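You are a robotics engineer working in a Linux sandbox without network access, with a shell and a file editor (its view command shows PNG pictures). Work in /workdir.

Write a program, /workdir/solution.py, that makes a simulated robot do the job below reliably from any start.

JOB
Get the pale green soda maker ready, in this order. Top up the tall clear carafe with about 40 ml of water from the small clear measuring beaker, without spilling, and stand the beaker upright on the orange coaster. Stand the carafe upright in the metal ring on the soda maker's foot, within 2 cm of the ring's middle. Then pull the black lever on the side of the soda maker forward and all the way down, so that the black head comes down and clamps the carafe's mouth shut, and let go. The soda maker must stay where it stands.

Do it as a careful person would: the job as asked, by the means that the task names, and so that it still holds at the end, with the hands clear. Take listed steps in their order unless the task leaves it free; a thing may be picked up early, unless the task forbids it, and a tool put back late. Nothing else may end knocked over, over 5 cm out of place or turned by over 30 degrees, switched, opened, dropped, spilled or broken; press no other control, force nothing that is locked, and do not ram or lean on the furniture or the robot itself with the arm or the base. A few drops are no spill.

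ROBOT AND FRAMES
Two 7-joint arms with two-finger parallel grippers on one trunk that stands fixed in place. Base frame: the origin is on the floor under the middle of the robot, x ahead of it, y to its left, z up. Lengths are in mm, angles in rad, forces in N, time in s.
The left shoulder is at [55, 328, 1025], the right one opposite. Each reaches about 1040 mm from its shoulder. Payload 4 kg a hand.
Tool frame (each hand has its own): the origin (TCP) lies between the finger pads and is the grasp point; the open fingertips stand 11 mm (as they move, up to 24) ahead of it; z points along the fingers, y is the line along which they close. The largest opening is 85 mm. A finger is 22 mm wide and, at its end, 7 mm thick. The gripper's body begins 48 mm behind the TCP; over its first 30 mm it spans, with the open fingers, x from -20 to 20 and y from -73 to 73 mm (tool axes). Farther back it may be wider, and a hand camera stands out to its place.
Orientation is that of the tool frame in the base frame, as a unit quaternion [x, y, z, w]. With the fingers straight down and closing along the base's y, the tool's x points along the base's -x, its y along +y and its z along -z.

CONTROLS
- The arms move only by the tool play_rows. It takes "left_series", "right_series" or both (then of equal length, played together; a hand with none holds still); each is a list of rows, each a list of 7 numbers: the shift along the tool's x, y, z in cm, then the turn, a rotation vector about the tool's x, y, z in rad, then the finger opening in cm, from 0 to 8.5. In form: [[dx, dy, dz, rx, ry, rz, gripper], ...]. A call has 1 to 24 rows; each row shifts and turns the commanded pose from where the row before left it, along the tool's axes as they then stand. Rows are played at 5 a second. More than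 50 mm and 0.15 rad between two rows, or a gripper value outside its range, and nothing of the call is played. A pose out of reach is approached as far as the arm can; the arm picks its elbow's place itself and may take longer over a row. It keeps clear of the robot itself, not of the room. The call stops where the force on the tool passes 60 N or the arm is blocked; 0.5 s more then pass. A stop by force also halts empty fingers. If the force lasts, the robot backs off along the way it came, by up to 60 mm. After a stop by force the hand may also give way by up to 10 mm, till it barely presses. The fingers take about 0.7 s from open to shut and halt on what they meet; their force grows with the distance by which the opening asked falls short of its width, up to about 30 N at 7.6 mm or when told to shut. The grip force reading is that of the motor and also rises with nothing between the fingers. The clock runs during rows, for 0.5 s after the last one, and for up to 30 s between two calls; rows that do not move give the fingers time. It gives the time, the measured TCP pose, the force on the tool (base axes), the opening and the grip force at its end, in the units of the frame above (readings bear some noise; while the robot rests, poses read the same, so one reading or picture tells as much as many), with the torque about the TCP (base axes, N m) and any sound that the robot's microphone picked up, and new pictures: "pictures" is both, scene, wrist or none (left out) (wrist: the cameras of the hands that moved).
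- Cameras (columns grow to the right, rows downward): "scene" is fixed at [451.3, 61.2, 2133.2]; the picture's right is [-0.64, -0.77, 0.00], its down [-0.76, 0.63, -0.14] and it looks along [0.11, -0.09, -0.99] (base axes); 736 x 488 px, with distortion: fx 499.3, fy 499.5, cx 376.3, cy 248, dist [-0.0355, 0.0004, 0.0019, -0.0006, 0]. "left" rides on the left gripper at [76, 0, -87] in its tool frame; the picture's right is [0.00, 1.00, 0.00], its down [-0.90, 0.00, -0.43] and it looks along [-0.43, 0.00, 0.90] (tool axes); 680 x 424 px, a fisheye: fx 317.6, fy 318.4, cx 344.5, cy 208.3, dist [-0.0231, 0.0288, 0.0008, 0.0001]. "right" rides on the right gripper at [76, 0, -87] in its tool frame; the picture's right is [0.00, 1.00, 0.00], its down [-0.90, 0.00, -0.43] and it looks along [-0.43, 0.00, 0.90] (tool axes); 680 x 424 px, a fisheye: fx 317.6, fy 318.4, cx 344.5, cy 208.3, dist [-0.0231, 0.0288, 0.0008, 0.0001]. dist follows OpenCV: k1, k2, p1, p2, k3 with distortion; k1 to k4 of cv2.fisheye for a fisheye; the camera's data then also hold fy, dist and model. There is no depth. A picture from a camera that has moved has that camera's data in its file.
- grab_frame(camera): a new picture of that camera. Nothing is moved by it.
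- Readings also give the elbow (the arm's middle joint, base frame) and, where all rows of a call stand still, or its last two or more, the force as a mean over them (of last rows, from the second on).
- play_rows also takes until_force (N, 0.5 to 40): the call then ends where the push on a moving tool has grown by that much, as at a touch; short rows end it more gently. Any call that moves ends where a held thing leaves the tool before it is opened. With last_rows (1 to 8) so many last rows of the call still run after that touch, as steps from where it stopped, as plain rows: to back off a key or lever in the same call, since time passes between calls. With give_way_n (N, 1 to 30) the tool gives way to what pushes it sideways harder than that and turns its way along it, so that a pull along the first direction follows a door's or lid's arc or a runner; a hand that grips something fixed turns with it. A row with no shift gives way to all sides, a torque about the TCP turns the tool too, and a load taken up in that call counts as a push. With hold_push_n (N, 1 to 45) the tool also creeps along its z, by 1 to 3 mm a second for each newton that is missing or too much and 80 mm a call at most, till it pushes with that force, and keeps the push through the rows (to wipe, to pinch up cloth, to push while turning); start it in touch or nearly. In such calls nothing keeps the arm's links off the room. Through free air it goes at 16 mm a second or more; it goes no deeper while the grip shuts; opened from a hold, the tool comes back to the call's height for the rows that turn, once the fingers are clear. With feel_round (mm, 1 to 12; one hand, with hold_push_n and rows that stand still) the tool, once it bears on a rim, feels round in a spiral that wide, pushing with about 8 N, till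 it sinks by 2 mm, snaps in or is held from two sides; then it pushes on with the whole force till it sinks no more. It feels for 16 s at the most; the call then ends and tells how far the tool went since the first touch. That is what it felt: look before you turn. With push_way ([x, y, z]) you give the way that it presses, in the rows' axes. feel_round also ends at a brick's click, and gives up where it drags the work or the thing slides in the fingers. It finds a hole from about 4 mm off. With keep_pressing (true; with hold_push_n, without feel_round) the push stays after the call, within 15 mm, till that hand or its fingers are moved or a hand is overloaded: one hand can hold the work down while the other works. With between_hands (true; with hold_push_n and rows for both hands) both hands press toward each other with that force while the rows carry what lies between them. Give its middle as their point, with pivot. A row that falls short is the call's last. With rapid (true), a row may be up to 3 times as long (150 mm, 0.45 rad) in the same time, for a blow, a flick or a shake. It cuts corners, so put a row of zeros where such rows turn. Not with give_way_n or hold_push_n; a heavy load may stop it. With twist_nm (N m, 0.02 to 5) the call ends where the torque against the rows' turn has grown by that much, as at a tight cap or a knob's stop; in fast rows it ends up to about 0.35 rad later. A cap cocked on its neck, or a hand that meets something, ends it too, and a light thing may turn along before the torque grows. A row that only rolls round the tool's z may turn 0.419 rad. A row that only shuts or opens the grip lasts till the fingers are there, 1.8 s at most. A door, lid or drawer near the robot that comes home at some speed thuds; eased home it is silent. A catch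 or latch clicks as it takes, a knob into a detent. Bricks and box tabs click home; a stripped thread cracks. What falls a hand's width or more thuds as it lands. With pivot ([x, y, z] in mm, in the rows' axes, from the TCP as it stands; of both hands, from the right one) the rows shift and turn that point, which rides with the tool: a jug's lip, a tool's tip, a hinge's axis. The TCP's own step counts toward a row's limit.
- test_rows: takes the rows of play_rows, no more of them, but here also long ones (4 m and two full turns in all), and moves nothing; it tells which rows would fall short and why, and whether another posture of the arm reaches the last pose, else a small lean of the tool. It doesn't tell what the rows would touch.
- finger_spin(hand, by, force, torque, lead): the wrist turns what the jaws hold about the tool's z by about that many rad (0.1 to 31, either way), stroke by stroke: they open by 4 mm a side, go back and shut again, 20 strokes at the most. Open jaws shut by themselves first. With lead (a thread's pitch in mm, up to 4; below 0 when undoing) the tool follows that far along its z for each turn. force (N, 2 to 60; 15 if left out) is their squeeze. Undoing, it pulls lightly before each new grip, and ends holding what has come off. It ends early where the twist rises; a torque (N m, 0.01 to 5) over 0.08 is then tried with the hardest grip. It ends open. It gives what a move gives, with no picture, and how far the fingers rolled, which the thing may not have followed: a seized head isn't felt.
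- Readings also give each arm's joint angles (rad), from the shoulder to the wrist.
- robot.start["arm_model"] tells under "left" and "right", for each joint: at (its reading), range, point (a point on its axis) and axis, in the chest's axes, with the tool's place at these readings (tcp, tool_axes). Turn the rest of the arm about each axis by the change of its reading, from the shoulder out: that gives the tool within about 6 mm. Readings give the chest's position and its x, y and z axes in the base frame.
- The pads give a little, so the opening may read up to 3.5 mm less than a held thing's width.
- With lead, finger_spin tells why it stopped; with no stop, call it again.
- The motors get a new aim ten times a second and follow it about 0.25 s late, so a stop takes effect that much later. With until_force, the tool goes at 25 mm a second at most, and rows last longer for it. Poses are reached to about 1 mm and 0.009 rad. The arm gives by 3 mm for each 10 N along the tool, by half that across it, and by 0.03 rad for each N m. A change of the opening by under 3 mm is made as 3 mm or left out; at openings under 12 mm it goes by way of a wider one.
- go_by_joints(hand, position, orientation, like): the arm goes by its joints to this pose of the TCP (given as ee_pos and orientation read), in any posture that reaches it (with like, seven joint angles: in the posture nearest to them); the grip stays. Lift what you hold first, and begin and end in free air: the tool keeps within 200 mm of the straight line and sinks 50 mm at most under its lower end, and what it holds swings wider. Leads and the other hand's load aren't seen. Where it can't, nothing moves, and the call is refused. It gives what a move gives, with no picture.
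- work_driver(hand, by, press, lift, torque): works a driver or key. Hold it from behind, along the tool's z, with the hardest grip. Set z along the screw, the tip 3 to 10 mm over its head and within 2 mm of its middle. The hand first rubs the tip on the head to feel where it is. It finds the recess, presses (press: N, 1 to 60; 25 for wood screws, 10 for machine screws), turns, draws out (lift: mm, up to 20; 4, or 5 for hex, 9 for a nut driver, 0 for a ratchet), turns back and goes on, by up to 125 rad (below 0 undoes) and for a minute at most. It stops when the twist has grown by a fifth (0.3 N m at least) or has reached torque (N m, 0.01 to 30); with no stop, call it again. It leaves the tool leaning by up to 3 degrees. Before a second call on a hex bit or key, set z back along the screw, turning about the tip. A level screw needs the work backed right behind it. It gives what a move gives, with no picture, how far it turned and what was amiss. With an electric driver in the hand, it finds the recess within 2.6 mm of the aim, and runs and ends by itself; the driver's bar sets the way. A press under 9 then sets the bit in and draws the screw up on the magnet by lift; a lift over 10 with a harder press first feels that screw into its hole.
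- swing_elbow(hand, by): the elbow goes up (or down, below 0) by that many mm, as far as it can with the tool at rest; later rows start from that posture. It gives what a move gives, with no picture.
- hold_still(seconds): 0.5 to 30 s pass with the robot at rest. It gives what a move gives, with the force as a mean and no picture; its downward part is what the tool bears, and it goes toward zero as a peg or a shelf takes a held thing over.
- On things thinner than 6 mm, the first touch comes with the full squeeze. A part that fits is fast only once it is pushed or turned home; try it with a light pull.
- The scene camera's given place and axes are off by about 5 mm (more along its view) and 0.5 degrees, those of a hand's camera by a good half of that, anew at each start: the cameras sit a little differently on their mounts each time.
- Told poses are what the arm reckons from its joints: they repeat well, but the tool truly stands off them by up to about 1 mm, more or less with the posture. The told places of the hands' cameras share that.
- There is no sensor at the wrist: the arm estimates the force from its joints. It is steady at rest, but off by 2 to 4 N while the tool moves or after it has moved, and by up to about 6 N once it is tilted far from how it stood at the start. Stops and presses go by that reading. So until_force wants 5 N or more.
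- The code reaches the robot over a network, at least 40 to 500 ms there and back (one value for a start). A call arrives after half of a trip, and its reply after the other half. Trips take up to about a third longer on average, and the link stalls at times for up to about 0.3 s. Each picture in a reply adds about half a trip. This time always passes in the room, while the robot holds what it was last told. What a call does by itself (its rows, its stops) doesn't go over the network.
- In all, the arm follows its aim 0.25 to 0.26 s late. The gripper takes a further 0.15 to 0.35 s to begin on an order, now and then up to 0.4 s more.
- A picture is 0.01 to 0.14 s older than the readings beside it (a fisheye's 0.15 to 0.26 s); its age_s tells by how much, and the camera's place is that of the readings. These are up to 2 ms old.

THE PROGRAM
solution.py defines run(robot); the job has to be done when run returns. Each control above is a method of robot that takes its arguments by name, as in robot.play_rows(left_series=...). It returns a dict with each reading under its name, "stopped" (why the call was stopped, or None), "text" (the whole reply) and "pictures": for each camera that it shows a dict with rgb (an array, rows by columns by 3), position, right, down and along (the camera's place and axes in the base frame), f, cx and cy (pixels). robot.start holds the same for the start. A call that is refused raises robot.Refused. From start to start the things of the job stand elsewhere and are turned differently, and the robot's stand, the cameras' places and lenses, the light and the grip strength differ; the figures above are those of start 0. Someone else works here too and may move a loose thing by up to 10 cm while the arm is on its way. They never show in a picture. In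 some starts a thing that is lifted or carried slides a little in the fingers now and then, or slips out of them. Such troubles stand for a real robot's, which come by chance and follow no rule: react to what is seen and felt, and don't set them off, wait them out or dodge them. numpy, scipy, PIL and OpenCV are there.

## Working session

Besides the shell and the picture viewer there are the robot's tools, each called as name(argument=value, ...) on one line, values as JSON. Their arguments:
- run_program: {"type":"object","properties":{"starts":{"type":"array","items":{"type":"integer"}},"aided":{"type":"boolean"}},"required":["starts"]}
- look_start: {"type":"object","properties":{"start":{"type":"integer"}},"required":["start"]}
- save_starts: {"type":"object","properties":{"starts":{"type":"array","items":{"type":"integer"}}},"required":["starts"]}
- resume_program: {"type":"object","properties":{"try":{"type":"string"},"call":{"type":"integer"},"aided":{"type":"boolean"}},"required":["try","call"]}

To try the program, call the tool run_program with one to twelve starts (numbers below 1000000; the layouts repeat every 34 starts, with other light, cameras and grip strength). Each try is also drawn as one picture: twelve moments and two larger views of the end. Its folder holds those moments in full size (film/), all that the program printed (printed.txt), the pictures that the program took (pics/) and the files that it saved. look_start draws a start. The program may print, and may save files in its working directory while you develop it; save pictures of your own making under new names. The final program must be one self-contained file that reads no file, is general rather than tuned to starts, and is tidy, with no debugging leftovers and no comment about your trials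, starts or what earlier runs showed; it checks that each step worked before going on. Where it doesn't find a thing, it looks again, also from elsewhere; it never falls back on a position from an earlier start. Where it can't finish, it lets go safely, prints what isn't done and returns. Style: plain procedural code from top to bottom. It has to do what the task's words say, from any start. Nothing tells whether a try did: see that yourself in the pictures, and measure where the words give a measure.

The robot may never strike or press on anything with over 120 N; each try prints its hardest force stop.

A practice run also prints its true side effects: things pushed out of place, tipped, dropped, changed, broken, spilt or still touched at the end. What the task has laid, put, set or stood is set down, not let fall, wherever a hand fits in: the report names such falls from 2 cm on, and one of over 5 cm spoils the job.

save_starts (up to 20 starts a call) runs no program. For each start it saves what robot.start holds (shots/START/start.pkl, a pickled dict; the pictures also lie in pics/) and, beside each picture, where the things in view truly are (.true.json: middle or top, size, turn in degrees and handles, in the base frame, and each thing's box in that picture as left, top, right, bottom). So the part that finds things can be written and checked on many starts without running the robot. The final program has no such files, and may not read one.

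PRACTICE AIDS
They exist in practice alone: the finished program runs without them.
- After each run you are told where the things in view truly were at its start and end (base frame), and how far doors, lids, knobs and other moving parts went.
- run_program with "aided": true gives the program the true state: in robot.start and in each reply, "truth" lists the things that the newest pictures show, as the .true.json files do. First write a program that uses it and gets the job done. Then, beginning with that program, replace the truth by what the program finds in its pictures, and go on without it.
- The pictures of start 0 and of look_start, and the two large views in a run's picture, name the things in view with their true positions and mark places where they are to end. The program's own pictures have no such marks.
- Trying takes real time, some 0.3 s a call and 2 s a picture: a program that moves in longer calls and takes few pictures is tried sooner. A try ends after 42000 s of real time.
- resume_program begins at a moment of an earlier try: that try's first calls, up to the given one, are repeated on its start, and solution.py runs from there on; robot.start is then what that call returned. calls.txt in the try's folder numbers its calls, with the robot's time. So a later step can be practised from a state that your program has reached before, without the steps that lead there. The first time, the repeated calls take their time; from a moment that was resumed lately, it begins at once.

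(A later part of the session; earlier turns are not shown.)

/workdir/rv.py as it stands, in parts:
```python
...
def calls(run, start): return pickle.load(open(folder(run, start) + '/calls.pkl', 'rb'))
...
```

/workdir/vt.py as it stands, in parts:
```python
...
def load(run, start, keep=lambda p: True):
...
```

resume_program(try="046_start78", call=151, aided=true)

```text
start 78: the program ran to its end; ended at 350 s after 4 calls; force stops 0; side effects: egg measure is still touched; picture: runs/047_start78/film.png
truly, at the start (base frame, mm): small measuring beaker middle [641.0, 226.0, 945.0], turned 174.0 degrees; soda carafe middle [542.0, 55.0, 1007.0], turned 44.0 degrees; cork coaster middle [837.0, 125.0, 913.0], turned 179.0 degrees; soda maker stand top [755.0, -10.0, 926.0], turned -90.0 degrees; soda maker clamp lever middle [770.0, -64.0, 1268.0], turned to 0.1 degrees (shut 0.0, open 85.0); strawberry middle [550.0, -338.0, 929.0], turned -154.0 degrees; strawberry middle [581.0, -297.0, 929.0], turned 86.0 degrees; blue berry dish middle [580.0, -320.0, 921.0], turned 90.0 degrees; strawberry middle [604.0, -330.0, 930.0], turned -29.0 degrees; yellow pasta dish middle [615.0, 370.0, 936.0], turned 90.0 degrees; pasta maker start button middle [701.0, 325.0, 1123.0], slid to -0.0 (shut 0.0, open 3.0); pasta die ring middle [689.0, 370.0, 1035.0], turned to 60.0 degrees (shut 0.0, open 60.0); white milk pitcher middle [570.0, -100.0, 972.0], turned -90.0 degrees; blender speed dial middle [717.0, -320.0, 995.0], turned to 0.0 degrees (shut 0.0, open 120.0); blender jug middle [810.0, -345.0, 1163.0], turned -90.0 degrees
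truly, at the end (base frame, mm): small measuring beaker middle [663.0, 149.0, 945.0], turned 178.0 degrees; soda carafe middle [542.0, 55.0, 1007.0], turned 44.0 degrees; cork coaster middle [837.0, 125.0, 913.0], turned 179.0 degrees; soda maker stand top [755.0, -10.0, 926.0], turned -90.0 degrees; soda maker clamp lever middle [770.0, -64.0, 1268.0], turned to 0.1 degrees (shut 0.0, open 85.0); pasta maker start button middle [701.0, 325.0, 1123.0], slid to -0.0 (shut 0.0, open 3.0); yellow pasta dish middle [615.0, 370.0, 936.0], turned 90.0 degrees; pasta die ring middle [689.0, 370.0, 1035.0], turned to 60.0 degrees (shut 0.0, open 60.0); soda maker middle [800.0, -10.0, 1086.0], turned -90.0 degrees; soda maker head middle [755.0, -10.0, 1182.0], slid to 0.2 (shut 0.0, open 53.0); white milk pitcher middle [570.0, -100.0, 972.0], turned -90.0 degrees; pasta maker middle [830.0, 370.0, 1040.0], turned -90.0 degrees; pasta maker tub middle [860.0, 370.0, 1117.0], turned -90.0 degrees; cutlery top drawer middle [721.0, 379.0, 755.0], slid to 0.0 (shut 0.0, open 445.0); strawberry middle [550.0, -338.0, 929.0], turned -154.0 degrees; soda maker gas button middle [780.0, -10.0, 1274.0], slid to -0.0 (shut 0.0, open 8.0)
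truly, parts that move: soda maker clamp lever turns from 0 (shut) to 85 (open) degrees: 0.1 at the start, 0.1 to 0.1 on the way, 0.1 at the end; pasta maker start button slides from 0 (shut) to 3 (open) mm: -0 at the start, -0 to -0 on the way, -0 at the end; pasta die ring turns from 0 (shut) to 60 (open) degrees: 60 at the start, 60 to 60 on the way, 60 at the end; blender speed dial turns from 0 (shut) to 120 (open) degrees: 0 at the start, 0 to 0 on the way, 0 at the end; soda maker head slides from 0 (shut) to 53 (open) mm: 0.2 at the start, 0.2 to 0.2 on the way, 0.2 at the end; soda maker gas button slides from 0 (shut) to 8 (open) mm: -0 at the start, -0 to -0 on the way, -0 at the end; pasta maker lid turns from 0 (shut) to 98 (open) degrees: -0 at the start, -0 to -0 on the way, -0 at the end; cutlery top drawer slides from 0 (shut) to 445 (open) mm: 0 at the start, 0 to 0 on the way, 0 at the end
start {'time': 347.9, 'left_ee_pos': [649.4, 149.9, 984.6], 'left_finger_gap': 49.6, 'left_grasp_force': 0.0, 'left_ft_force': [0.0, 1.8, -1.1], 'stopped': None}
    ["left joints allow a turn about the tool's z of: [3.665, -2.967]"]
    {'centre': [663.0, 149.0, 945.0], 'yaw': 178.0, 'tilt': 0, 'foot_top_z': [910.0, 981.0]}
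left {'time': None, 'left_ee_pos': None, 'left_finger_gap': None, 'left_grasp_force': None, 'left_ft_force': None, 'stopped': None}
    ['taken']
    {'centre': [663.0, 149.0, 945.0], 'yaw': 178.0, 'tilt': 0, 'foot_top_z': [910.0, 980.0]}
hold {'time': 349.8, 'left_ee_pos': [649.4, 149.9, 984.9], 'left_finger_gap': 49.6, 'left_grasp_force': 32.8, 'left_ft_force': [0.6, 1.5, 0.3], 'stopped': None}
    []
    {'centre': [663.0, 149.0, 945.0], 'yaw': 178.0, 'tilt': 0, 'foot_top_z': [910.0, 980.0]}
left {'time': None, 'left_ee_pos': None, 'left_finger_gap': None, 'left_grasp_force': None, 'left_ft_force': None, 'stopped': None}
    ['taken']
    {'centre': [663.0, 149.0, 945.0], 'yaw': 178.0, 'tilt': 0, 'foot_top_z': [910.0, 980.0]}
```

resume_program(try="046_start80", call=47, aided=true)

```text
start 80: the program ran to its end; ended at 134 s after 4 calls; force stops 0; side effects: something was spilt; picture: runs/048_start80/film.png
truly, at the start (base frame, mm): small measuring beaker middle [585.0, -33.0, 945.0], turned 174.0 degrees; soda carafe middle [533.0, 88.0, 1007.0], turned -45.0 degrees; cork coaster middle [758.0, 91.0, 913.0], turned 29.0 degrees; soda maker stand top [755.0, -60.0, 926.0], turned -90.0 degrees; soda maker clamp lever middle [770.0, -114.0, 1268.0], turned to 0.1 degrees (shut 0.0, open 85.0); strawberry middle [550.0, -388.0, 929.0], turned -154.0 degrees; strawberry middle [581.0, -347.0, 929.0], turned 86.0 degrees; blue berry dish middle [580.0, -370.0, 921.0], turned 90.0 degrees; strawberry middle [604.0, -380.0, 930.0], turned -29.0 degrees; white milk pitcher middle [570.0, -150.0, 972.0], turned -90.0 degrees; yellow pasta dish middle [615.0, 320.0, 936.0], turned 90.0 degrees; pasta die ring middle [689.0, 320.0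, 1035.0], turned to 60.0 degrees (shut 0.0, open 60.0); pasta maker start button middle [701.0, 275.0, 1123.0], slid to -0.0 (shut 0.0, open 3.0); blender speed dial middle [717.0, -370.0, 995.0], turned to 0.0 degrees (shut 0.0, open 120.0); flour crock middle [610.0, 660.0, 965.0], turned -90.0 degrees; blender jug middle [810.0, -395.0, 1163.0], turned -90.0 degrees
truly, at the end (base frame, mm): small measuring beaker middle [563.0, -45.0, 945.0], turned 158.0 degrees; soda carafe middle [533.0, 88.0, 1007.0], turned -45.0 degrees; cork coaster middle [758.0, 91.0, 913.0], turned 29.0 degrees; soda maker stand top [755.0, -60.0, 926.0], turned -90.0 degrees; soda maker clamp lever middle [770.0, -114.0, 1268.0], turned to 0.1 degrees (shut 0.0, open 85.0); white milk pitcher middle [570.0, -150.0, 972.0], turned -90.0 degrees; soda maker head middle [755.0, -60.0, 1182.0], slid to 0.2 (shut 0.0, open 53.0); soda maker middle [800.0, -60.0, 1086.0], turned -90.0 degrees; soda maker gas button middle [780.0, -60.0, 1274.0], slid to -0.0 (shut 0.0, open 8.0); pasta maker start button middle [701.0, 275.0, 1123.0], slid to -0.0 (shut 0.0, open 3.0); strawberry middle [581.0, -347.0, 929.0], turned 86.0 degrees; blue berry dish middle [580.0, -370.0, 921.0], turned 90.0 degrees; pasta die ring middle [689.0, 320.0, 1035.0], turned to 60.0 degrees (shut 0.0, open 60.0); strawberry middle [604.0, -380.0, 930.0], turned -29.0 degrees; yellow pasta dish middle [615.0, 320.0, 936.0], turned 90.0 degrees; blender speed dial middle [717.0, -370.0, 995.0], turned to 0.0 degrees (shut 0.0, open 120.0)
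truly, parts that move: soda maker clamp lever turns from 0 (shut) to 85 (open) degrees: 0.1 at the start, 0.1 to 0.1 on the way, 0.1 at the end; pasta die ring turns from 0 (shut) to 60 (open) degrees: 60 at the start, 60 to 60 on the way, 60 at the end; pasta maker start button slides from 0 (shut) to 3 (open) mm: -0 at the start, -0 to -0 on the way, -0 at the end; blender speed dial turns from 0 (shut) to 120 (open) degrees: 0 at the start, 0 to 0 on the way, 0 at the end; soda maker head slides from 0 (shut) to 53 (open) mm: 0.2 at the start, 0.2 to 0.2 on the way, 0.2 at the end; soda maker gas button slides from 0 (shut) to 8 (open) mm: -0 at the start, -0 to -0 on the way, -0 at the end; pasta maker lid turns from 0 (shut) to 98 (open) degrees: -0 at the start, -0 to -0 on the way, -0 at the end; food tub top drawer slides from 0 (shut) to 445 (open) mm: 0 at the start, 0 to 0 on the way, 0 at the end
start {'time': 130.3, 'left_ee_pos': [565.5, -30.8, 1058.9], 'left_finger_gap': 41.2, 'left_grasp_force': 0.1, 'left_ft_force': [-1.7, -0.2, -0.6], 'stopped': 'stopped in row 6 (left hand): the held thing left the tool; the commanded pose is now the measured one'}
    ["left joints allow a turn about the tool's z of: [2.967, -3.491]", 'stopped in row 6 (left hand): the held thing left the tool; the commanded pose is now the measured one']
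    {'centre': [563.0, -45.0, 945.0], 'yaw': 158.0, 'tilt': 0, 'foot_top_z': [910.0, 980.0]}
left {'time': None, 'left_ee_pos': None, 'left_finger_gap': None, 'left_grasp_force': None, 'left_ft_force': None, 'stopped': None}
    ['taken']
    {'centre': [563.0, -45.0, 945.0], 'yaw': 158.0, 'tilt': 0, 'foot_top_z': [910.0, 980.0]}
hold {'time': 132.8, 'left_ee_pos': [565.6, -30.8, 1058.9], 'left_finger_gap': 41.2, 'left_grasp_force': 0.0, 'left_ft_force': [-1.6, -0.2, -0.8], 'stopped': None}
    []
    {'centre': [563.0, -45.0, 945.0], 'yaw': 158.0, 'tilt': 0, 'foot_top_z': [910.0, 980.0]}
left {'time': None, 'left_ee_pos': None, 'left_finger_gap': None, 'left_grasp_force': None, 'left_ft_force': None, 'stopped': None}
    ['taken']
    {'centre': [563.0, -45.0, 945.0], 'yaw': 158.0, 'tilt': 0, 'foot_top_z': [910.0, 980.0]}
```

```bash
cd /workdir; python - <<'E'
import pickle,glob,numpy as np
for f in sorted(glob.glob('runs/0*/calls.pkl')):
    if int(f[5:8])<10: continue
    try: C=pickle.load(open(f,'rb'))
    except Exception: continue
    for k,c in enumerate(C):
        r=c['reply']
        if c['held'] and r.get('left_grasp_force') is not None and (r['left_grasp_force']<8 or 'held' in (r.get('stopped') or '')) and 'let_go' not in c['stack'] and 'set_fingers' not in c['stack']:
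            nxt=[(d['reply']['left_finger_gap'],d['reply']['left_grasp_force'],round(d['reply']['time']-r['time'],1)) for d in C[k+1:k+3] if 'left_finger_gap' in d['reply']]
            print(f[5:-10],c['n'],c['held'],'>'.join(c['stack'][:3])[-28:],'z%.0f'%r['left_ee_pos'][2],'gap',r['left_finger_gap'],'F',r['left_grasp_force'],'STOP' if r.get('stopped') else '-',nxt)
E
```

```text
010_start12 65 beaker beaker_to_coaster>travel>hop z1010 gap 25.9 F 1.9 STOP []
010_start18 85 carafe carafe_to_ring>travel>hop z1158 gap 34.0 F 1.8 STOP []
014_start0 944 beaker top_up>gauge>travel z1246 gap 20.5 F 1.5 STOP [(0.0, 24.8, 2.3), (84.7, 0.0, 4.4)]
014_start23 385 beaker top_up>gauge>travel z1262 gap 32.6 F 1.9 STOP [(0.0, 24.9, 1.8), (84.8, 0.0, 4.4)]
014_start23 458 carafe top_up>take_beaker>put_aside z1147 gap 12.2 F 1.4 STOP [(0.0, 25.1, 2.6), (85.1, 0.1, 5.0)]
016_start16 179 beaker beaker_to_coaster>travel>hop z1019 gap 22.0 F 2.1 STOP [(0.0, 15.6, 2.2), (85.1, 0.1, 4.0)]
016_start23 196 beaker beaker_to_coaster>travel>hop z1032 gap 12.8 F 1.1 STOP [(0.0, 20.4, 2.7), (84.8, 0.0, 4.8)]
017_start33 46 beaker top_up>gauge>bring z1051 gap 26.5 F 1.5 STOP [(0.0, 16.8, 1.7), (85.0, 0.1, 3.7)]
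018_start37 115 beaker _to_coaster>take_beaker>take z985 gap 52.6 F 0.8 - [(51.5, 21.6, 1.2)]
018_start37 118 beaker eaker_to_coaster>bring>slide z1032 gap 36.7 F 2.2 STOP [(0.0, 13.7, 2.2), (85.3, 0.0, 4.1)]
018_start42 186 carafe carafe_to_ring>bring>slide z1138 gap 15.6 F 0.1 STOP [(0.0, 33.8, 2.4), (85.0, 0.1, 4.5)]
018_start44 148 carafe carafe_to_ring>take>slide z1116 gap 57.2 F 0.4 - [(9.2, 3.6, 1.2), (0.0, 12.8, 2.6)]
018_start44 149 carafe carafe_to_ring>take>look z1120 gap 9.2 F 3.6 - [(0.0, 12.8, 1.4), (84.8, 0.1, 3.5)]
038_start51 43 carafe beaker_to_coaster>take>slide z1107 gap 54.0 F 1.5 STOP [(53.1, 0.2, 2.4), (85.3, 0.0, 4.1)]
038_start51 184 carafe eaker_to_coaster>bring>creep z1108 gap 52.7 F 12.5 STOP [(52.7, 12.7, 1.1)]
038_start56 46 carafe eaker_to_coaster>bring>creep z1105 gap 55.1 F 8.7 STOP [(55.1, 8.7, 1.2)]
038_start56 52 carafe eaker_to_coaster>bring>creep z1112 gap 54.8 F 6.6 - [(54.8, 6.5, 1.2)]
038_start56 53 carafe eaker_to_coaster>bring>creep z1112 gap 54.8 F 6.5 - [(54.8, 6.9, 2.3)]
038_start56 55 carafe eaker_to_coaster>bring>creep z1112 gap 54.8 F 6.9 - [(54.8, 6.8, 1.2)]
038_start56 56 carafe eaker_to_coaster>bring>creep z1112 gap 54.8 F 6.8 - [(54.8, 7.5, 2.3)]
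038_start56 58 carafe eaker_to_coaster>bring>creep z1112 gap 54.8 F 7.5 - [(54.8, 6.9, 1.2)]
038_start56 59 carafe eaker_to_coaster>bring>creep z1112 gap 54.8 F 6.9 - [(54.8, 7.3, 5.5)]
038_start56 61 carafe aker_to_coaster>watch>travel z1112 gap 54.8 F 7.3 - [(54.8, 6.9, 6.0), (54.8, 6.7, 9.9)]
038_start56 62 carafe aker_to_coaster>watch>travel z1112 gap 54.8 F 6.9 - [(54.8, 6.7, 3.9), (54.8, 7.3, 5.1)]
038_start56 63 carafe aker_to_coaster>watch>travel z1112 gap 54.8 F 6.7 - [(54.8, 7.3, 1.2)]
038_start56 64 carafe to_coaster>check_things>look z1112 gap 54.8 F 7.3 - []
038_start56 67 carafe eaker_to_coaster>creep>slide z1125 gap 54.8 F 6.5 - [(54.8, 7.3, 1.2)]
038_start56 68 carafe beaker_to_coaster>creep>look z1124 gap 54.8 F 7.3 - []
038_start56 71 carafe eaker_to_coaster>creep>slide z1124 gap 54.8 F 6.8 - [(54.8, 6.6, 1.2)]
038_start56 72 carafe beaker_to_coaster>creep>look z1124 gap 54.8 F 6.6 - []
038_start56 75 carafe eaker_to_coaster>creep>slide z1124 gap 54.8 F 6.7 - [(54.8, 7.2, 1.1)]
038_start56 76 carafe beaker_to_coaster>creep>look z1124 gap 54.8 F 7.2 - []
038_start56 79 carafe eaker_to_coaster>creep>slide z1124 gap 54.8 F 7.0 - [(54.8, 6.8, 1.1)]
038_start56 80 carafe beaker_to_coaster>creep>look z1124 gap 54.8 F 6.8 - []
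038_start56 83 carafe eaker_to_coaster>creep>slide z1124 gap 54.8 F 6.7 - [(54.8, 7.0, 1.2)]
038_start56 84 carafe beaker_to_coaster>creep>look z1124 gap 54.8 F 7.0 - []
038_start56 87 carafe eaker_to_coaster>creep>slide z1125 gap 54.8 F 7.0 - [(54.8, 7.1, 1.1)]
038_start56 88 carafe beaker_to_coaster>creep>look z1124 gap 54.8 F 7.1 - []
038_start56 91 carafe eaker_to_coaster>creep>slide z1124 gap 54.8 F 7.0 - [(54.8, 6.7, 1.2)]
038_start56 92 carafe beaker_to_coaster>creep>look z1124 gap 54.8 F 6.7 - []
038_start56 95 carafe eaker_to_coaster>creep>slide z1124 gap 54.8 F 6.8 - [(54.8, 6.9, 1.2)]
038_start56 96 carafe beaker_to_coaster>creep>look z1124 gap 54.8 F 6.9 - []
038_start56 99 carafe eaker_to_coaster>creep>slide z1125 gap 54.8 F 6.9 - [(54.8, 7.2, 1.2)]
038_start56 100 carafe beaker_to_coaster>creep>look z1124 gap 54.8 F 7.2 - []
038_start56 103 carafe eaker_to_coaster>creep>slide z1112 gap 54.8 F 7.4 - [(54.8, 6.9, 1.2)]
038_start56 104 carafe beaker_to_coaster>creep>look z1112 gap 54.8 F 6.9 - []
038_start56 107 carafe beaker_to_coaster>travel>hop z1112 gap 54.8 F 7.3 - [(54.8, 7.0, 5.8), (54.8, 7.0, 9.0)]
038_start56 108 carafe beaker_to_coaster>travel>hop z1112 gap 54.8 F 7.0 - [(54.8, 7.0, 3.2), (54.8, 7.3, 6.2)]
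038_start56 109 carafe beaker_to_coaster>travel>hop z1112 gap 54.8 F 7.0 - [(54.8, 7.3, 3.0), (54.8, 6.7, 5.7)]
038_start56 110 carafe beaker_to_coaster>travel>hop z1112 gap 54.8 F 7.3 - [(54.8, 6.7, 2.7), (54.8, 6.4, 4.1)]
038_start56 111 carafe beaker_to_coaster>travel>hop z1112 gap 54.8 F 6.7 - [(54.8, 6.4, 1.4), (54.8, 6.8, 2.6)]
038_start56 112 carafe eaker_to_coaster>bring>creep z1112 gap 54.8 F 6.4 - [(54.8, 6.8, 1.2)]
038_start56 113 carafe eaker_to_coaster>bring>creep z1112 gap 54.8 F 6.8 - [(54.8, 6.7, 2.2)]
038_start56 115 carafe eaker_to_coaster>bring>creep z1112 gap 54.8 F 6.7 - [(54.8, 6.7, 1.2)]
038_start56 116 carafe eaker_to_coaster>bring>creep z1112 gap 54.8 F 6.7 - [(54.8, 7.1, 2.2)]
038_start56 118 carafe eaker_to_coaster>bring>creep z1112 gap 54.8 F 7.1 - [(54.8, 6.7, 1.2)]
038_start56 119 carafe eaker_to_coaster>bring>creep z1112 gap 54.8 F 6.7 - [(54.8, 7.3, 2.3)]
038_start56 121 carafe eaker_to_coaster>bring>creep z1112 gap 54.8 F 7.3 - [(54.8, 6.8, 1.2)]
038_start56 122 carafe eaker_to_coaster>bring>creep z1112 gap 54.8 F 6.8 - [(54.8, 6.6, 2.3)]
038_start56 124 carafe eaker_to_coaster>bring>creep z1112 gap 54.8 F 6.6 - [(54.8, 7.0, 1.2)]
038_start56 125 carafe eaker_to_coaster>bring>creep z1112 gap 54.8 F 7.0 - [(54.8, 7.0, 2.3)]
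038_start56 127 carafe eaker_to_coaster>lower>slide z1099 gap 54.8 F 7.0 - [(54.8, 7.1, 2.3), (85.1, 0.1, 4.0)]
038_start56 128 carafe eaker_to_coaster>lower>slide z1088 gap 54.8 F 7.1 STOP [(85.1, 0.1, 1.7), (85.1, 0.1, 3.7)]
038_start56 182 carafe eaker_to_coaster>creep>slide z1120 gap 55.1 F 0.8 STOP [(55.1, 0.1, 0.9), (84.8, 0.1, 2.5)]
038_start62 397 carafe carafe_to_ring>bring>creep z1107 gap 53.9 F 0.8 STOP [(53.9, 0.0, 3.2), (84.7, 0.1, 4.8)]
038_start68 46 carafe beaker_to_coaster>take>slide z1105 gap 54.0 F 14.9 STOP [(54.0, 14.5, 1.0)]
043_start52 45 beaker top_up>gauge>bring z1036 gap 38.8 F 0.0 STOP [(42.2, 0.0, 2.1), (85.3, 0.0, 3.7)]
```

```bash
cd /workdir && cat build.sh && ./build.sh final && md5sum solution.py src_045/solution_final.py && wc -l src/*.py && cat ed.py
```

```text
#!/bin/bash
# build.sh dev | final
cd /workdir/src
case $1 in
 dev) cat p1_motion.py p2_vision.py p3_steps.py rec.py;;
 final) cat p1_motion.py p2_vision.py p3_steps.py | grep -v -E '^\s*(log\(|S\.dbg = )';;
esac > ../solution.py
python -c "compile(open('/workdir/solution.py').read(),'s','exec')"
36a4be776a32e0fde0ee572334653481  solution.py
36a4be776a32e0fde0ee572334653481  src_045/solution_final.py
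   44 src/arm.py
   45 src/base.py
   41 src/dev.py
   25 src/e1.py
   37 src/e2.py
   35 src/e3.py
   34 src/e4.py
  426 src/p1_motion.py
  470 src/p2_vision.py
  466 src/p3_steps.py
   67 src/rec.py
   66 src/stub.py
 1756 total
p1,p2,p3='/workdir/src/p1_motion.py','/workdir/src/p2_vision.py','/workdir/src/p3_steps.py'
def sub(f,a,b):
    s=open(f).read(); assert s.count(a)==1,(f,a,s.count(a)); open(f,'w').write(s.replace(a,b))
def fn(f,name,new):
    """Replaces the top-level function of this name."""
    import re
    s=open(f).read(); m=re.search(r'^def %s\(.*?(?=\n\n\n|\Z)'%name,s,re.S|re.M); assert m,name
    open(f,'w').write(s[:m.start()]+new.strip('\n')+('\n' if m.end()==len(s) else '')+s[m.end():])
```

```bash
cd /workdir && cat src/p3_steps.py | sed -n 1,520p
```

```text
# ---------------------------------------------------------------- taking and setting down

def clear_ways(hand, ways, body, without=()):
    """The numbers of those ways, lists of tool poses, that are clear and in reach.

    The roomiest come first, and of about equally roomy ones the earliest.
    """
    rooms = [room([way[0]] + [pose for a, b in zip(way, way[1:]) for pose in steps(a, b, 25, 0.25)], body, without)
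             for way in ways]
    for number in np.argsort(np.linspace(0, 100, len(ways)) ** 0.5 - np.minimum(rooms, 20)):
        if rooms[number] > LEAST_ROOM and reaches(hand, ways[number]):
            yield number


def best_way(hand, ways, body, without=()):
    return next((ways[number] for number in clear_ways(hand, ways, body, without)), None)


def needed(way):
    if way is None:
        raise NoRoom('there is no room for the hand')
    return way


def watch(target, avoid):
    """Takes the right camera to where it looks down at a point and keeps clear of the left hand."""
    eyes = [target + heading(azimuth * DEG) * reach + UP * height for height in (210, 250, 290)
            for azimuth in (-140, -150, -160) for reach in (250, 290)]
    poses = [looking(eye, target) for eye in eyes] + [PARKED]
    body = hand_points(85)
    taken = spatial.cKDTree(np.concatenate([carry(pose, body) for pose in avoid]))
    ways = [[pose] for pose in poses if taken.query(carry(pose, body))[0].min() > 45]
    travel('right', needed(best_way('right', ways, body))[0])


def way_to_take(name, grips, serves, without=()):
    """The way in to the best of these grips that serves for what is to follow, or None."""
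    ways = [[stood_off(S.at[name] @ grip), S.at[name] @ grip, raised(S.at[name] @ grip, 34)] for grip in grips]
    for number in clear_ways('left', ways, hand_points(OPENING[name]), [name, *without]):
        if serves(np.linalg.inv(grips[number])):
            return ways[number]
    return None


def close_on(name):
    """Shuts the left fingers and tells whether they hold the thing."""
    return set_fingers('left', CLOSING[name]) < 62 and holds(name)


def take(name, grips, serves):
    """Looks at a thing from close by, grips it and lifts it a little."""
    way = needed(way_to_take(name, grips, serves))
    grip = np.linalg.inv(S.at[name]) @ way[1]
    set_fingers('left', min(OPENING.values()))
    travel('left', way[0])
    set_fingers('left', OPENING[name])
    check_things(name)
    slide('left', raised(stood_off(S.at[name] @ grip), -8))
    free = slide('left', S.at[name] @ grip, 6, until_force=8)
    if not free:
        S.map[map_cells(carry(tool('left'), hand_points(OPENING[name])))] -= 25
    if not (free and close_on(name)):
        set_fingers('left', OPENING[name])
        slide('left', stood_off(S.aim['left']))
        raise Trouble(f'the {name} could not be gripped')
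    S.held, S.in_hand = name, np.linalg.inv(grip)
    slide('left', raised(S.aim['left'], LIFT), 7)
    check_grip(look('left'))


def creep(way, *cameras):
    """Carries what is held through these tool poses in short legs, and after each lifts it by what it has slid."""
    planned = S.in_hand
    for pose in [pose for a, b in zip([S.aim['left'], *way], way) for pose in steps(a, b, 35, 0.3)]:
        slide('left', raised(pose, (pose @ (planned - S.in_hand))[2, 3]), 10)
        check_grip(look(*cameras))


def carry_low(goal):
    """Carries what has just been lifted low over the counter, where a slip is a short fall; tells if there was room."""
    if held_pose()[2, 3] > COUNTER + OVER_RING:
        return False
    here = S.aim['left']
    halfway = frame((here + goal)[:3, 3] / 2, here[:3, :3] @ turn(turn_between(here, goal) / 2))
    bends = [[frame(bend * heading(azimuth * DEG)) @ halfway] for bend in (35, 70) for azimuth in range(0, 360, 45)]
    way = best_way('left', [[here, *bend, goal] for bend in [[], *bends]], laden(S.held, S.in_hand))
    if way:
        creep(way[1:], 'left')
    return bool(way)


def bring(goal):
    """Lifts what is held toward the height of the goal pose, as far as there is room, and carries it there."""
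    here, rise = S.aim['left'], (goal @ S.in_hand)[2, 3] - held_pose()[2, 3]
    ways = [steps(here, raised(here, share * rise), 25) for share in (0.9, 0.7, 0.5, 0.3) if share * rise > 10]
    way = best_way('left', ways, laden(S.held, S.in_hand))
    if way:
        slide('left', way[-1], 14)
    travel('left', goal)


def ways_to_put(in_hand, place, azimuths, lead, height):
    """For each azimuth of the hand, its way to stand a thing on a place: ahead and above, over it, down and away."""
    upright = np.linalg.inv(in_hand)
    ways = []
    for azimuth in azimuths:
        down = standing(*place[:2], azimuth * DEG - azimuth_of(upright[:3, 0] + upright[:3, 2]), place[2]) @ upright
        ahead = frame(-heading(azimuth * DEG) * lead) @ raised(down, height)
        ways.append([ahead, raised(down, min(height, 26)), down, stood_off(down)])
    return ways


def let_go(name):
    """Opens the fingers round what stands, draws the hand back and looks whether the thing has stayed."""
    if S.held:
        release()
    set_fingers('left', OPENING[name])
    slide('left', stood_off(S.aim['left']), 12)
    return check_things(name)


def lower(down):
    """Lowers what is held till it bears; tells by how much it then stands too high."""
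    slide('left', raised(down, 12), 6)
    if slide('left', raised(down, -14), 3, until_force=7):
        raise Trouble(f'the {S.held} met nothing to stand on')
    return tool('left')[2, 3] - down[2, 3]


def put_aside(*wishes):
    """Stands what is held on a roomy part of the counter, where the first wish that can be met is met."""
    name, before = S.held, S.at[S.held]
    places = S.counter_places
    merit = np.minimum(distance(places + 30 * UP), 105) - 0.15 * np.linalg.norm(places - before[:3, 3], axis=1)
    if name == 'beaker':
        yaws = np.array([180, 0, 155, -25]) * DEG
    else:
        yaws = azimuth_of(held_pose()[:3, 0]) + np.array([0, 0.4, -0.4])
    stands = [standing(*place[:2], yaw) for place in places[np.argsort(-merit)[:50]] for yaw in yaws]
    ways = [[stood_off(down), down] for down in stands @ np.linalg.inv(S.in_hand)]
    numbers = list(clear_ways('left', ways, np.r_[laden(name, S.in_hand), hand_points(OPENING[name])]))
    if not numbers:
        raise NoRoom(f'there is no room to set the {name} down')

    def meets(wish, number):
        S.held, S.at[name] = None, stands[number]
        met = wish()
        S.held, S.at[name] = name, before
        return met

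    number = next((number for wish in wishes for number in numbers if meets(wish, number)), numbers[0])
    if not carry_low(raised(ways[number][1], LIFT)):
        bring(ways[number][0])
    check_grip(check_things(None))
    down = stands[number] @ np.linalg.inv(S.in_hand)
    slide('left', raised(down, LIFT))
    lower(down)
    let_go(name)


def stand_down():
    """Stands the carafe down where it is, or as little back from there as gives it level ground."""
    pose, back = held_pose(), -heading(azimuth_of(tool('left')[:3, 2]))
    places = [standing(*(pose[:3, 3] + by * back)[:2], azimuth_of(pose[:3, 0])) for by in range(0, 180, 20)]
    level = [apart(place, S.at['maker']) < 6 or room([place], solid_points('carafe')) > 0 for place in places]
    down = places[np.argmax(level)] @ np.linalg.inv(S.in_hand)
    if not level[0]:
        height = max(pose[2, 3] - COUNTER, OVER_RING)
        slide('left', raised(S.aim['left'], COUNTER + height - pose[2, 3]), 6)
        slide('left', raised(down, height), 10)
    slide('left', raised(down, -14), 3, until_force=7)
    let_go('carafe')


def back_off():
    """Takes the left hand up or back from the things, and then opens it or takes the beaker out of the view."""
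    if S.held == 'carafe':
        stand_down()
    here, body = S.aim['left'], laden(S.held, S.in_hand) if S.held else hand_points(S.now['left_finger_gap'])
    ends = [raised(drawn_back(here, back), up) for back, up in ((0, 110), (50, 70), (0, 50), (120, 0))]
    slide('left', (best_way('left', [steps(here, end, 25) for end in ends], body, ['beaker', 'carafe']) or [here])[-1])
    if not S.held:
        return set_fingers('left', 85)
    ways = [way[:1] for height in (160, 120) for x in (540, 480)
            for way in ways_to_put(S.in_hand, [x, 330, COUNTER], (0, -20, -40, -60), 0, height)]
    travel('left', (best_way('left', ways, body) or [S.aim['left']])[0])


# ---------------------------------------------------------------- the job

def beaker_grips(pitches):
    """Grips across the beaker's top, the squarest first; only steep fingers fit in close to spout and handle."""
    return [pointing([0, 0, BEAKER_TOP - 21], (side + offset) * DEG, pitch * DEG)
            for offset in (0, 14, -14, 28, -28, 40, -40, 52, -52) for pitch in pitches for side in (180, 0)
            if abs(offset) < 30 or abs(pitch - 90) < 15]


def carafe_grips():
    """Grips with the neck deep between the pads."""
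    return [drawn_back(pointing([0, 0, NECK], azimuth * DEG - azimuth_of(S.at['carafe'][:3, 0]), NECK_PITCH), -8)
            for azimuth in (-20, -35, -5, -50, -65, 10, -80, -95)]


def pouring(in_hand, style, tilt, above=0.0):
    """The tool pose that holds the tilted beaker with its spout just over the carafe's mouth.

    The style is the azimuth of the stream and the least height of the spout over the mouth.
    """
    azimuth, least = style
    height = CARAFE_TOP + max(least, (21 * np.cos(tilt) - 1) / np.sin(tilt)) + above
    lip = S.at['carafe'][:3, 3] + height * UP - 8 * heading(azimuth)
    beaker = frame(lip, turn(azimuth * UP) @ turn([0, tilt, 0])) @ frame([-SPOUT, 0, -BEAKER_TOP])
    return beaker @ np.linalg.inv(in_hand)


def way_to_pour(in_hand, style):
    tipping = [pouring(in_hand, style, tilt * DEG) for tilt in (30, 45, 60, 80)]
    return [pouring(in_hand, style, READY_TILT, 40), *tipping]


def pouring_style(in_hand):
    """The best style of pouring with this grip, or None."""
    toward_arm = azimuth_of(forward('left', joints('left'))[1][1] - S.at['carafe'][:3, 3])
    beaker = solid_points('beaker')
    body = np.r_[hand_points(54), carry(in_hand, beaker[beaker[:, 0] < -10])]
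    for least in (13, 22):
        styles = [(toward_arm + offset * DEG, least) for offset in (0, -15, 15, -30, 30, -45, 45, -60, -75)]
        for number in clear_ways('left', [way_to_pour(in_hand, style) for style in styles], body, ['beaker']):
            return styles[number]
    return None


def take_beaker(grips, serves):
    """Takes the beaker in a grip that serves, setting it and the carafe aside in turn till there is such a grip."""
    any_grip = beaker_grips([90, 78, 102, 60])

    def ready():
        return way_to_take('beaker', grips, serves) is not None

    def movable():
        return serves(np.linalg.inv(grips[0])) and way_to_take('beaker', any_grip, np.any) is not None

    if S.held == 'beaker' and serves(S.in_hand):
        return
    for _ in range(4):
        moved = S.held
        if S.held:
            put_aside(ready, movable)
        if ready():
            return take('beaker', grips, serves)
        if moved != 'beaker' and movable():
            take('beaker', any_grip, np.any)
        else:
            needed(way_to_take('beaker', any_grip, np.any, ['carafe']))
            take('carafe', carafe_grips(), np.any)
    raise NoRoom('there is no room to take the beaker')


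def gauge():
    """Holds the beaker upright before the right camera, with the fingers to the sides, and reads its water's height."""
    eye, place = np.array([340.0, 70, 1225]), np.array([470.0, 210, 1185])
    for attempt in range(3):
        askew = azimuth_of(S.in_hand[1]) % np.pi - np.pi / 2
        stands = [frame(place, turn([0, -lean * DEG, 0]) @ turn((yaw * DEG - askew) * UP))
                  for lean in (0, 10) for yaw in np.roll([-135, 45, -150, 30, -120, 60], -attempt)]
        ways = [[pose, raised(pose, -30)] for pose in stands @ np.linalg.inv(S.in_hand)]
        try:
            bring(needed(best_way('left', ways, laden('beaker', S.in_hand)))[0])
        except NoRoom:
            continue
        travel('right', looking(eye, place - 55 * UP))
        views = look('left', 'right')
        check_grip(views)
        for _ in range(2):
            slide('left', raised(S.aim['left'], -15), 5)
            views += look('right')
        level = water_level(views[1:])
        log('LEVEL', level, S.dbg)
        travel('right', PARKED)
        if level:
            return level
    return 0.0


def pour(style, level):
    """Tips the beaker briskly, so that the stream holds together, just as far as leaves this level in it."""
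    most = np.interp(level, *np.transpose(TILT_FOR_LEVEL))
    log('POUR', level, most)
    slide('left', pouring(S.in_hand, style, 30 * DEG), 8)
    tilts = np.r_[np.linspace(30, most, 9)[1:], [most] * 5, np.linspace(most, 30, 8)[1:]]
    play('left', [pouring(S.in_hand, style, tilt * DEG) for tilt in tilts])
    slide('left', pouring(S.in_hand, style, READY_TILT, 40), 10)


def top_up():
    if S.poured > ENOUGH_ML:
        return
    take_beaker(beaker_grips([90, 78, 102]), lambda in_hand: pouring_style(in_hand) is not None)
    for pours in range(4):
        level = gauge()
        if S.first_level is None and level < BEAKER_FLOOR + ENOUGH_ML / ML_PER_MM:
            raise Trouble('the beaker does not show enough water')
        S.first_level = S.first_level or level
        S.poured = (S.first_level - max(level, BEAKER_FLOOR)) * ML_PER_MM
        if S.poured > ENOUGH_ML:
            return
        if pours < 3:
            check_things('carafe')
            style = needed(pouring_style(S.in_hand))
            travel('left', pouring(S.in_hand, style, READY_TILT, 40))
            check_grip(check_things('carafe'))
            pour(style, S.first_level - WANTED_ML / ML_PER_MM - 1.5 * pours)
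    raise Trouble('too little water has left the beaker')


def way_to_coaster(in_hand):
    ways = [way for aside in (0, -11, 11) for way in ways_to_put(
        in_hand, S.at['coaster'][:3, 3] + [0, aside, COASTER_TOP], (0, -8, 8, -16, 16, -25, 25, -40), 55, 75)]
    body = np.r_[laden('beaker', in_hand), hand_points(OPENING['beaker'])]
    return best_way('left', ways, body, ['coaster', 'beaker'])


def way_to_ring(in_hand):
    place = carry(S.at['maker'], [0, 0, FOOT_TOP])
    ways = ways_to_put(in_hand, place, (-35, -25, -45, -15, -5), 125, OVER_RING - FOOT_TOP)
    return best_way('left', ways, hand_points(85), ['carafe'])


def seat(way_to):
    """Looks at what is held over its place, and lowers it till it sits there."""
    for leeway in (5, 6.5, 8):
        check_grip(check_things(None))
        over, down = needed(way_to(S.in_hand))[1:3]
        slide('left', over, 5)
        height = lower(down)
        log('TOUCH', height)
        if height < leeway:
            return
        slide('left', over, 6)
    raise Trouble(f'the {S.held} does not settle in its place')


def stands_on(name, base, within):
    return S.held != name and apart(S.at[name], S.at[base]) < within


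def beaker_to_coaster():
    if not stands_on('beaker', 'coaster', 20):
        take_beaker(beaker_grips([44, 56, 32, 66]), lambda in_hand: way_to_coaster(in_hand) is not None)
        ahead, over = needed(way_to_coaster(S.in_hand))[:2]
        if not carry_low(over):
            bring(ahead)
            check_grip(check_things('coaster'))
            slide('left', needed(way_to_coaster(S.in_hand))[1], 10)
        seat(way_to_coaster)
        let_go('beaker')
        S.watched.discard('beaker')


def leave_centred():
    """Lets go of the carafe in the ring, and shifts it while its mouth is off the middle of the narrow head."""
    for last in (False, False, True):
        grip, views = S.aim['left'], let_go('carafe')
        shift = (settled(views, HEAD, S.at['maker']) - settled(views, MOUTH, S.at['carafe']))[:3, 3] * [1, 1, 0]
        log('MISS', np.round(shift[:2], 1).tolist())
        if last or np.linalg.norm(shift) < 2.2:
            return
        if slide('left', grip, 6, until_force=8) and close_on('carafe'):
            play('left', [frame(share * shift + height * UP) @ grip
                          for share, height in ((0, 3), (0.8, 3), (0.8, 1), (0.8, 0))])


def carafe_to_ring():
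    if not (S.seated and stands_on('carafe', 'maker', 8)):
        take('carafe', carafe_grips(), lambda in_hand: way_to_ring(in_hand) is not None)
        way, near = needed(way_to_ring(S.in_hand)), apart(S.at['carafe'], S.at['maker']) < 80
        if not (near or carry_low(raised(way[0], LIFT - OVER_RING))):
            bring(way[0])
        watch(carry(S.at['maker'], [0, 0, 110]), way)
        check_grip(check_things('maker'))
        ahead, over = needed(way_to_ring(S.in_hand))[:2]
        creep([over] if near else [ahead, over], 'left', 'right')
        seat(way_to_ring)
        S.seated = True
        leave_centred()


def on_lever(angle):
    """The tool pose that pinches the lever when it has been pulled by this angle.

    The hand turns with the lever as far as the wrist allows, so that the pads do not drag on it.
    """
    pinched = LEVER_PIVOT + turn([0, -angle, 0]) @ [0, 0, 76]
    return S.at['maker'] @ drawn_back(pointing(pinched, 0, max(20 * DEG - angle, -25 * DEG)), 4)


def clamp():
    """Pulls the lever till it resists, and presses once more, harder, in case that was not yet its stop."""
    travel('left', looking(carry(S.at['maker'], [-190, 130, 380]), carry(S.at['maker'], [0, 0, 220])))
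    start = lever_angle(look('left'))
    log('LEVER', start / DEG)
    if start > LEVER_DOWN:
        return
    set_fingers('right', 36)
    travel('right', drawn_back(on_lever(start), 70))
    check_things('maker')
    if slide('right', on_lever(start), 6, until_force=10) and 8 < set_fingers('right', 0) < 20:
        play('right', [on_lever(angle) for angle in np.arange(start, LEVER_DOWN, 2.5 * DEG)])
        play('right', [on_lever(angle) for angle in LEVER_DOWN + np.arange(24) * DEG], until_force=13)
        x, _, z = carry(np.linalg.inv(S.at['maker']), tool('right')[:3, 3]) - LEVER_PIVOT
        play('right', [on_lever(angle) for angle in np.arctan2(-x, z) + np.arange(1, 25) * DEG], until_force=20)
    set_fingers('right', 26)
    slide('right', drawn_back(S.aim['right'], 100), 10)
    slide('right', drawn_back(on_lever(0), 130))
    end = lever_angle(look('left'))
    log('LEVER', end / DEG)
    if end < LEVER_DOWN:
        raise Trouble('the lever is not all the way down')


def withdraw():
    travel('right', PARKED)
    travel('left', looking(*LOOKOUTS[3][1:]))


def run(robot):
    S.robot, S.now, S.held, S.at = robot, dict(robot.start), None, {}
    S.aim = {hand: tool(hand) for hand in ('left', 'right')}
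    S.opening = {'left': 85.0, 'right': 85.0}
    S.mount = {camera: np.zeros(6) for camera in ('left', 'right', 'scene')}
    S.first_view = view_of('scene', robot.start['pictures']['scene'])
    S.front, S.counter_places, S.watched = 300, [], set(SOLIDS)
    x, y, z = MAP_GRID
    set_map((x > 400) & (z < COUNTER + 200) | (x > 630) | (x > 280) & (y < -460))
    S.poured, S.first_level, S.seated = 0.0, None, False

    job = {'top up the carafe': top_up, 'stand the beaker on the coaster': beaker_to_coaster,
           'stand the carafe in the ring': carafe_to_ring, 'pull the lever down': clamp, 'clear the hands': withdraw}
    done, margin = 0, 12
    for attempt in range(12):
        try:
            if attempt:
                back_off()
            else:
                for hand, y in (('right', -320), ('left', 320)):
                    hop(hand, posture(hand, pointing([380, y, 1200], 0, 60 * DEG)))
            survey(attempt)
            for done, step in enumerate(job.values()):
                step()
            print(f'Done: about {S.poured:.0f} ml added, beaker on the coaster, carafe clamped in the ring.')
            return
        except (Trouble, robot.Refused) as trouble:
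            print('Looking again, because', trouble)
            log('TROUBLE', trouble)
            if isinstance(trouble, NoRoom) and margin:
                S.map, margin = S.map + 4, margin - 4

    try:
        if S.held == 'beaker':
            put_aside()
        back_off()
    except (Trouble, robot.Refused) as trouble:
        print('While letting go:', trouble)
    print('Not done:', ', '.join(list(job)[done:]))
```

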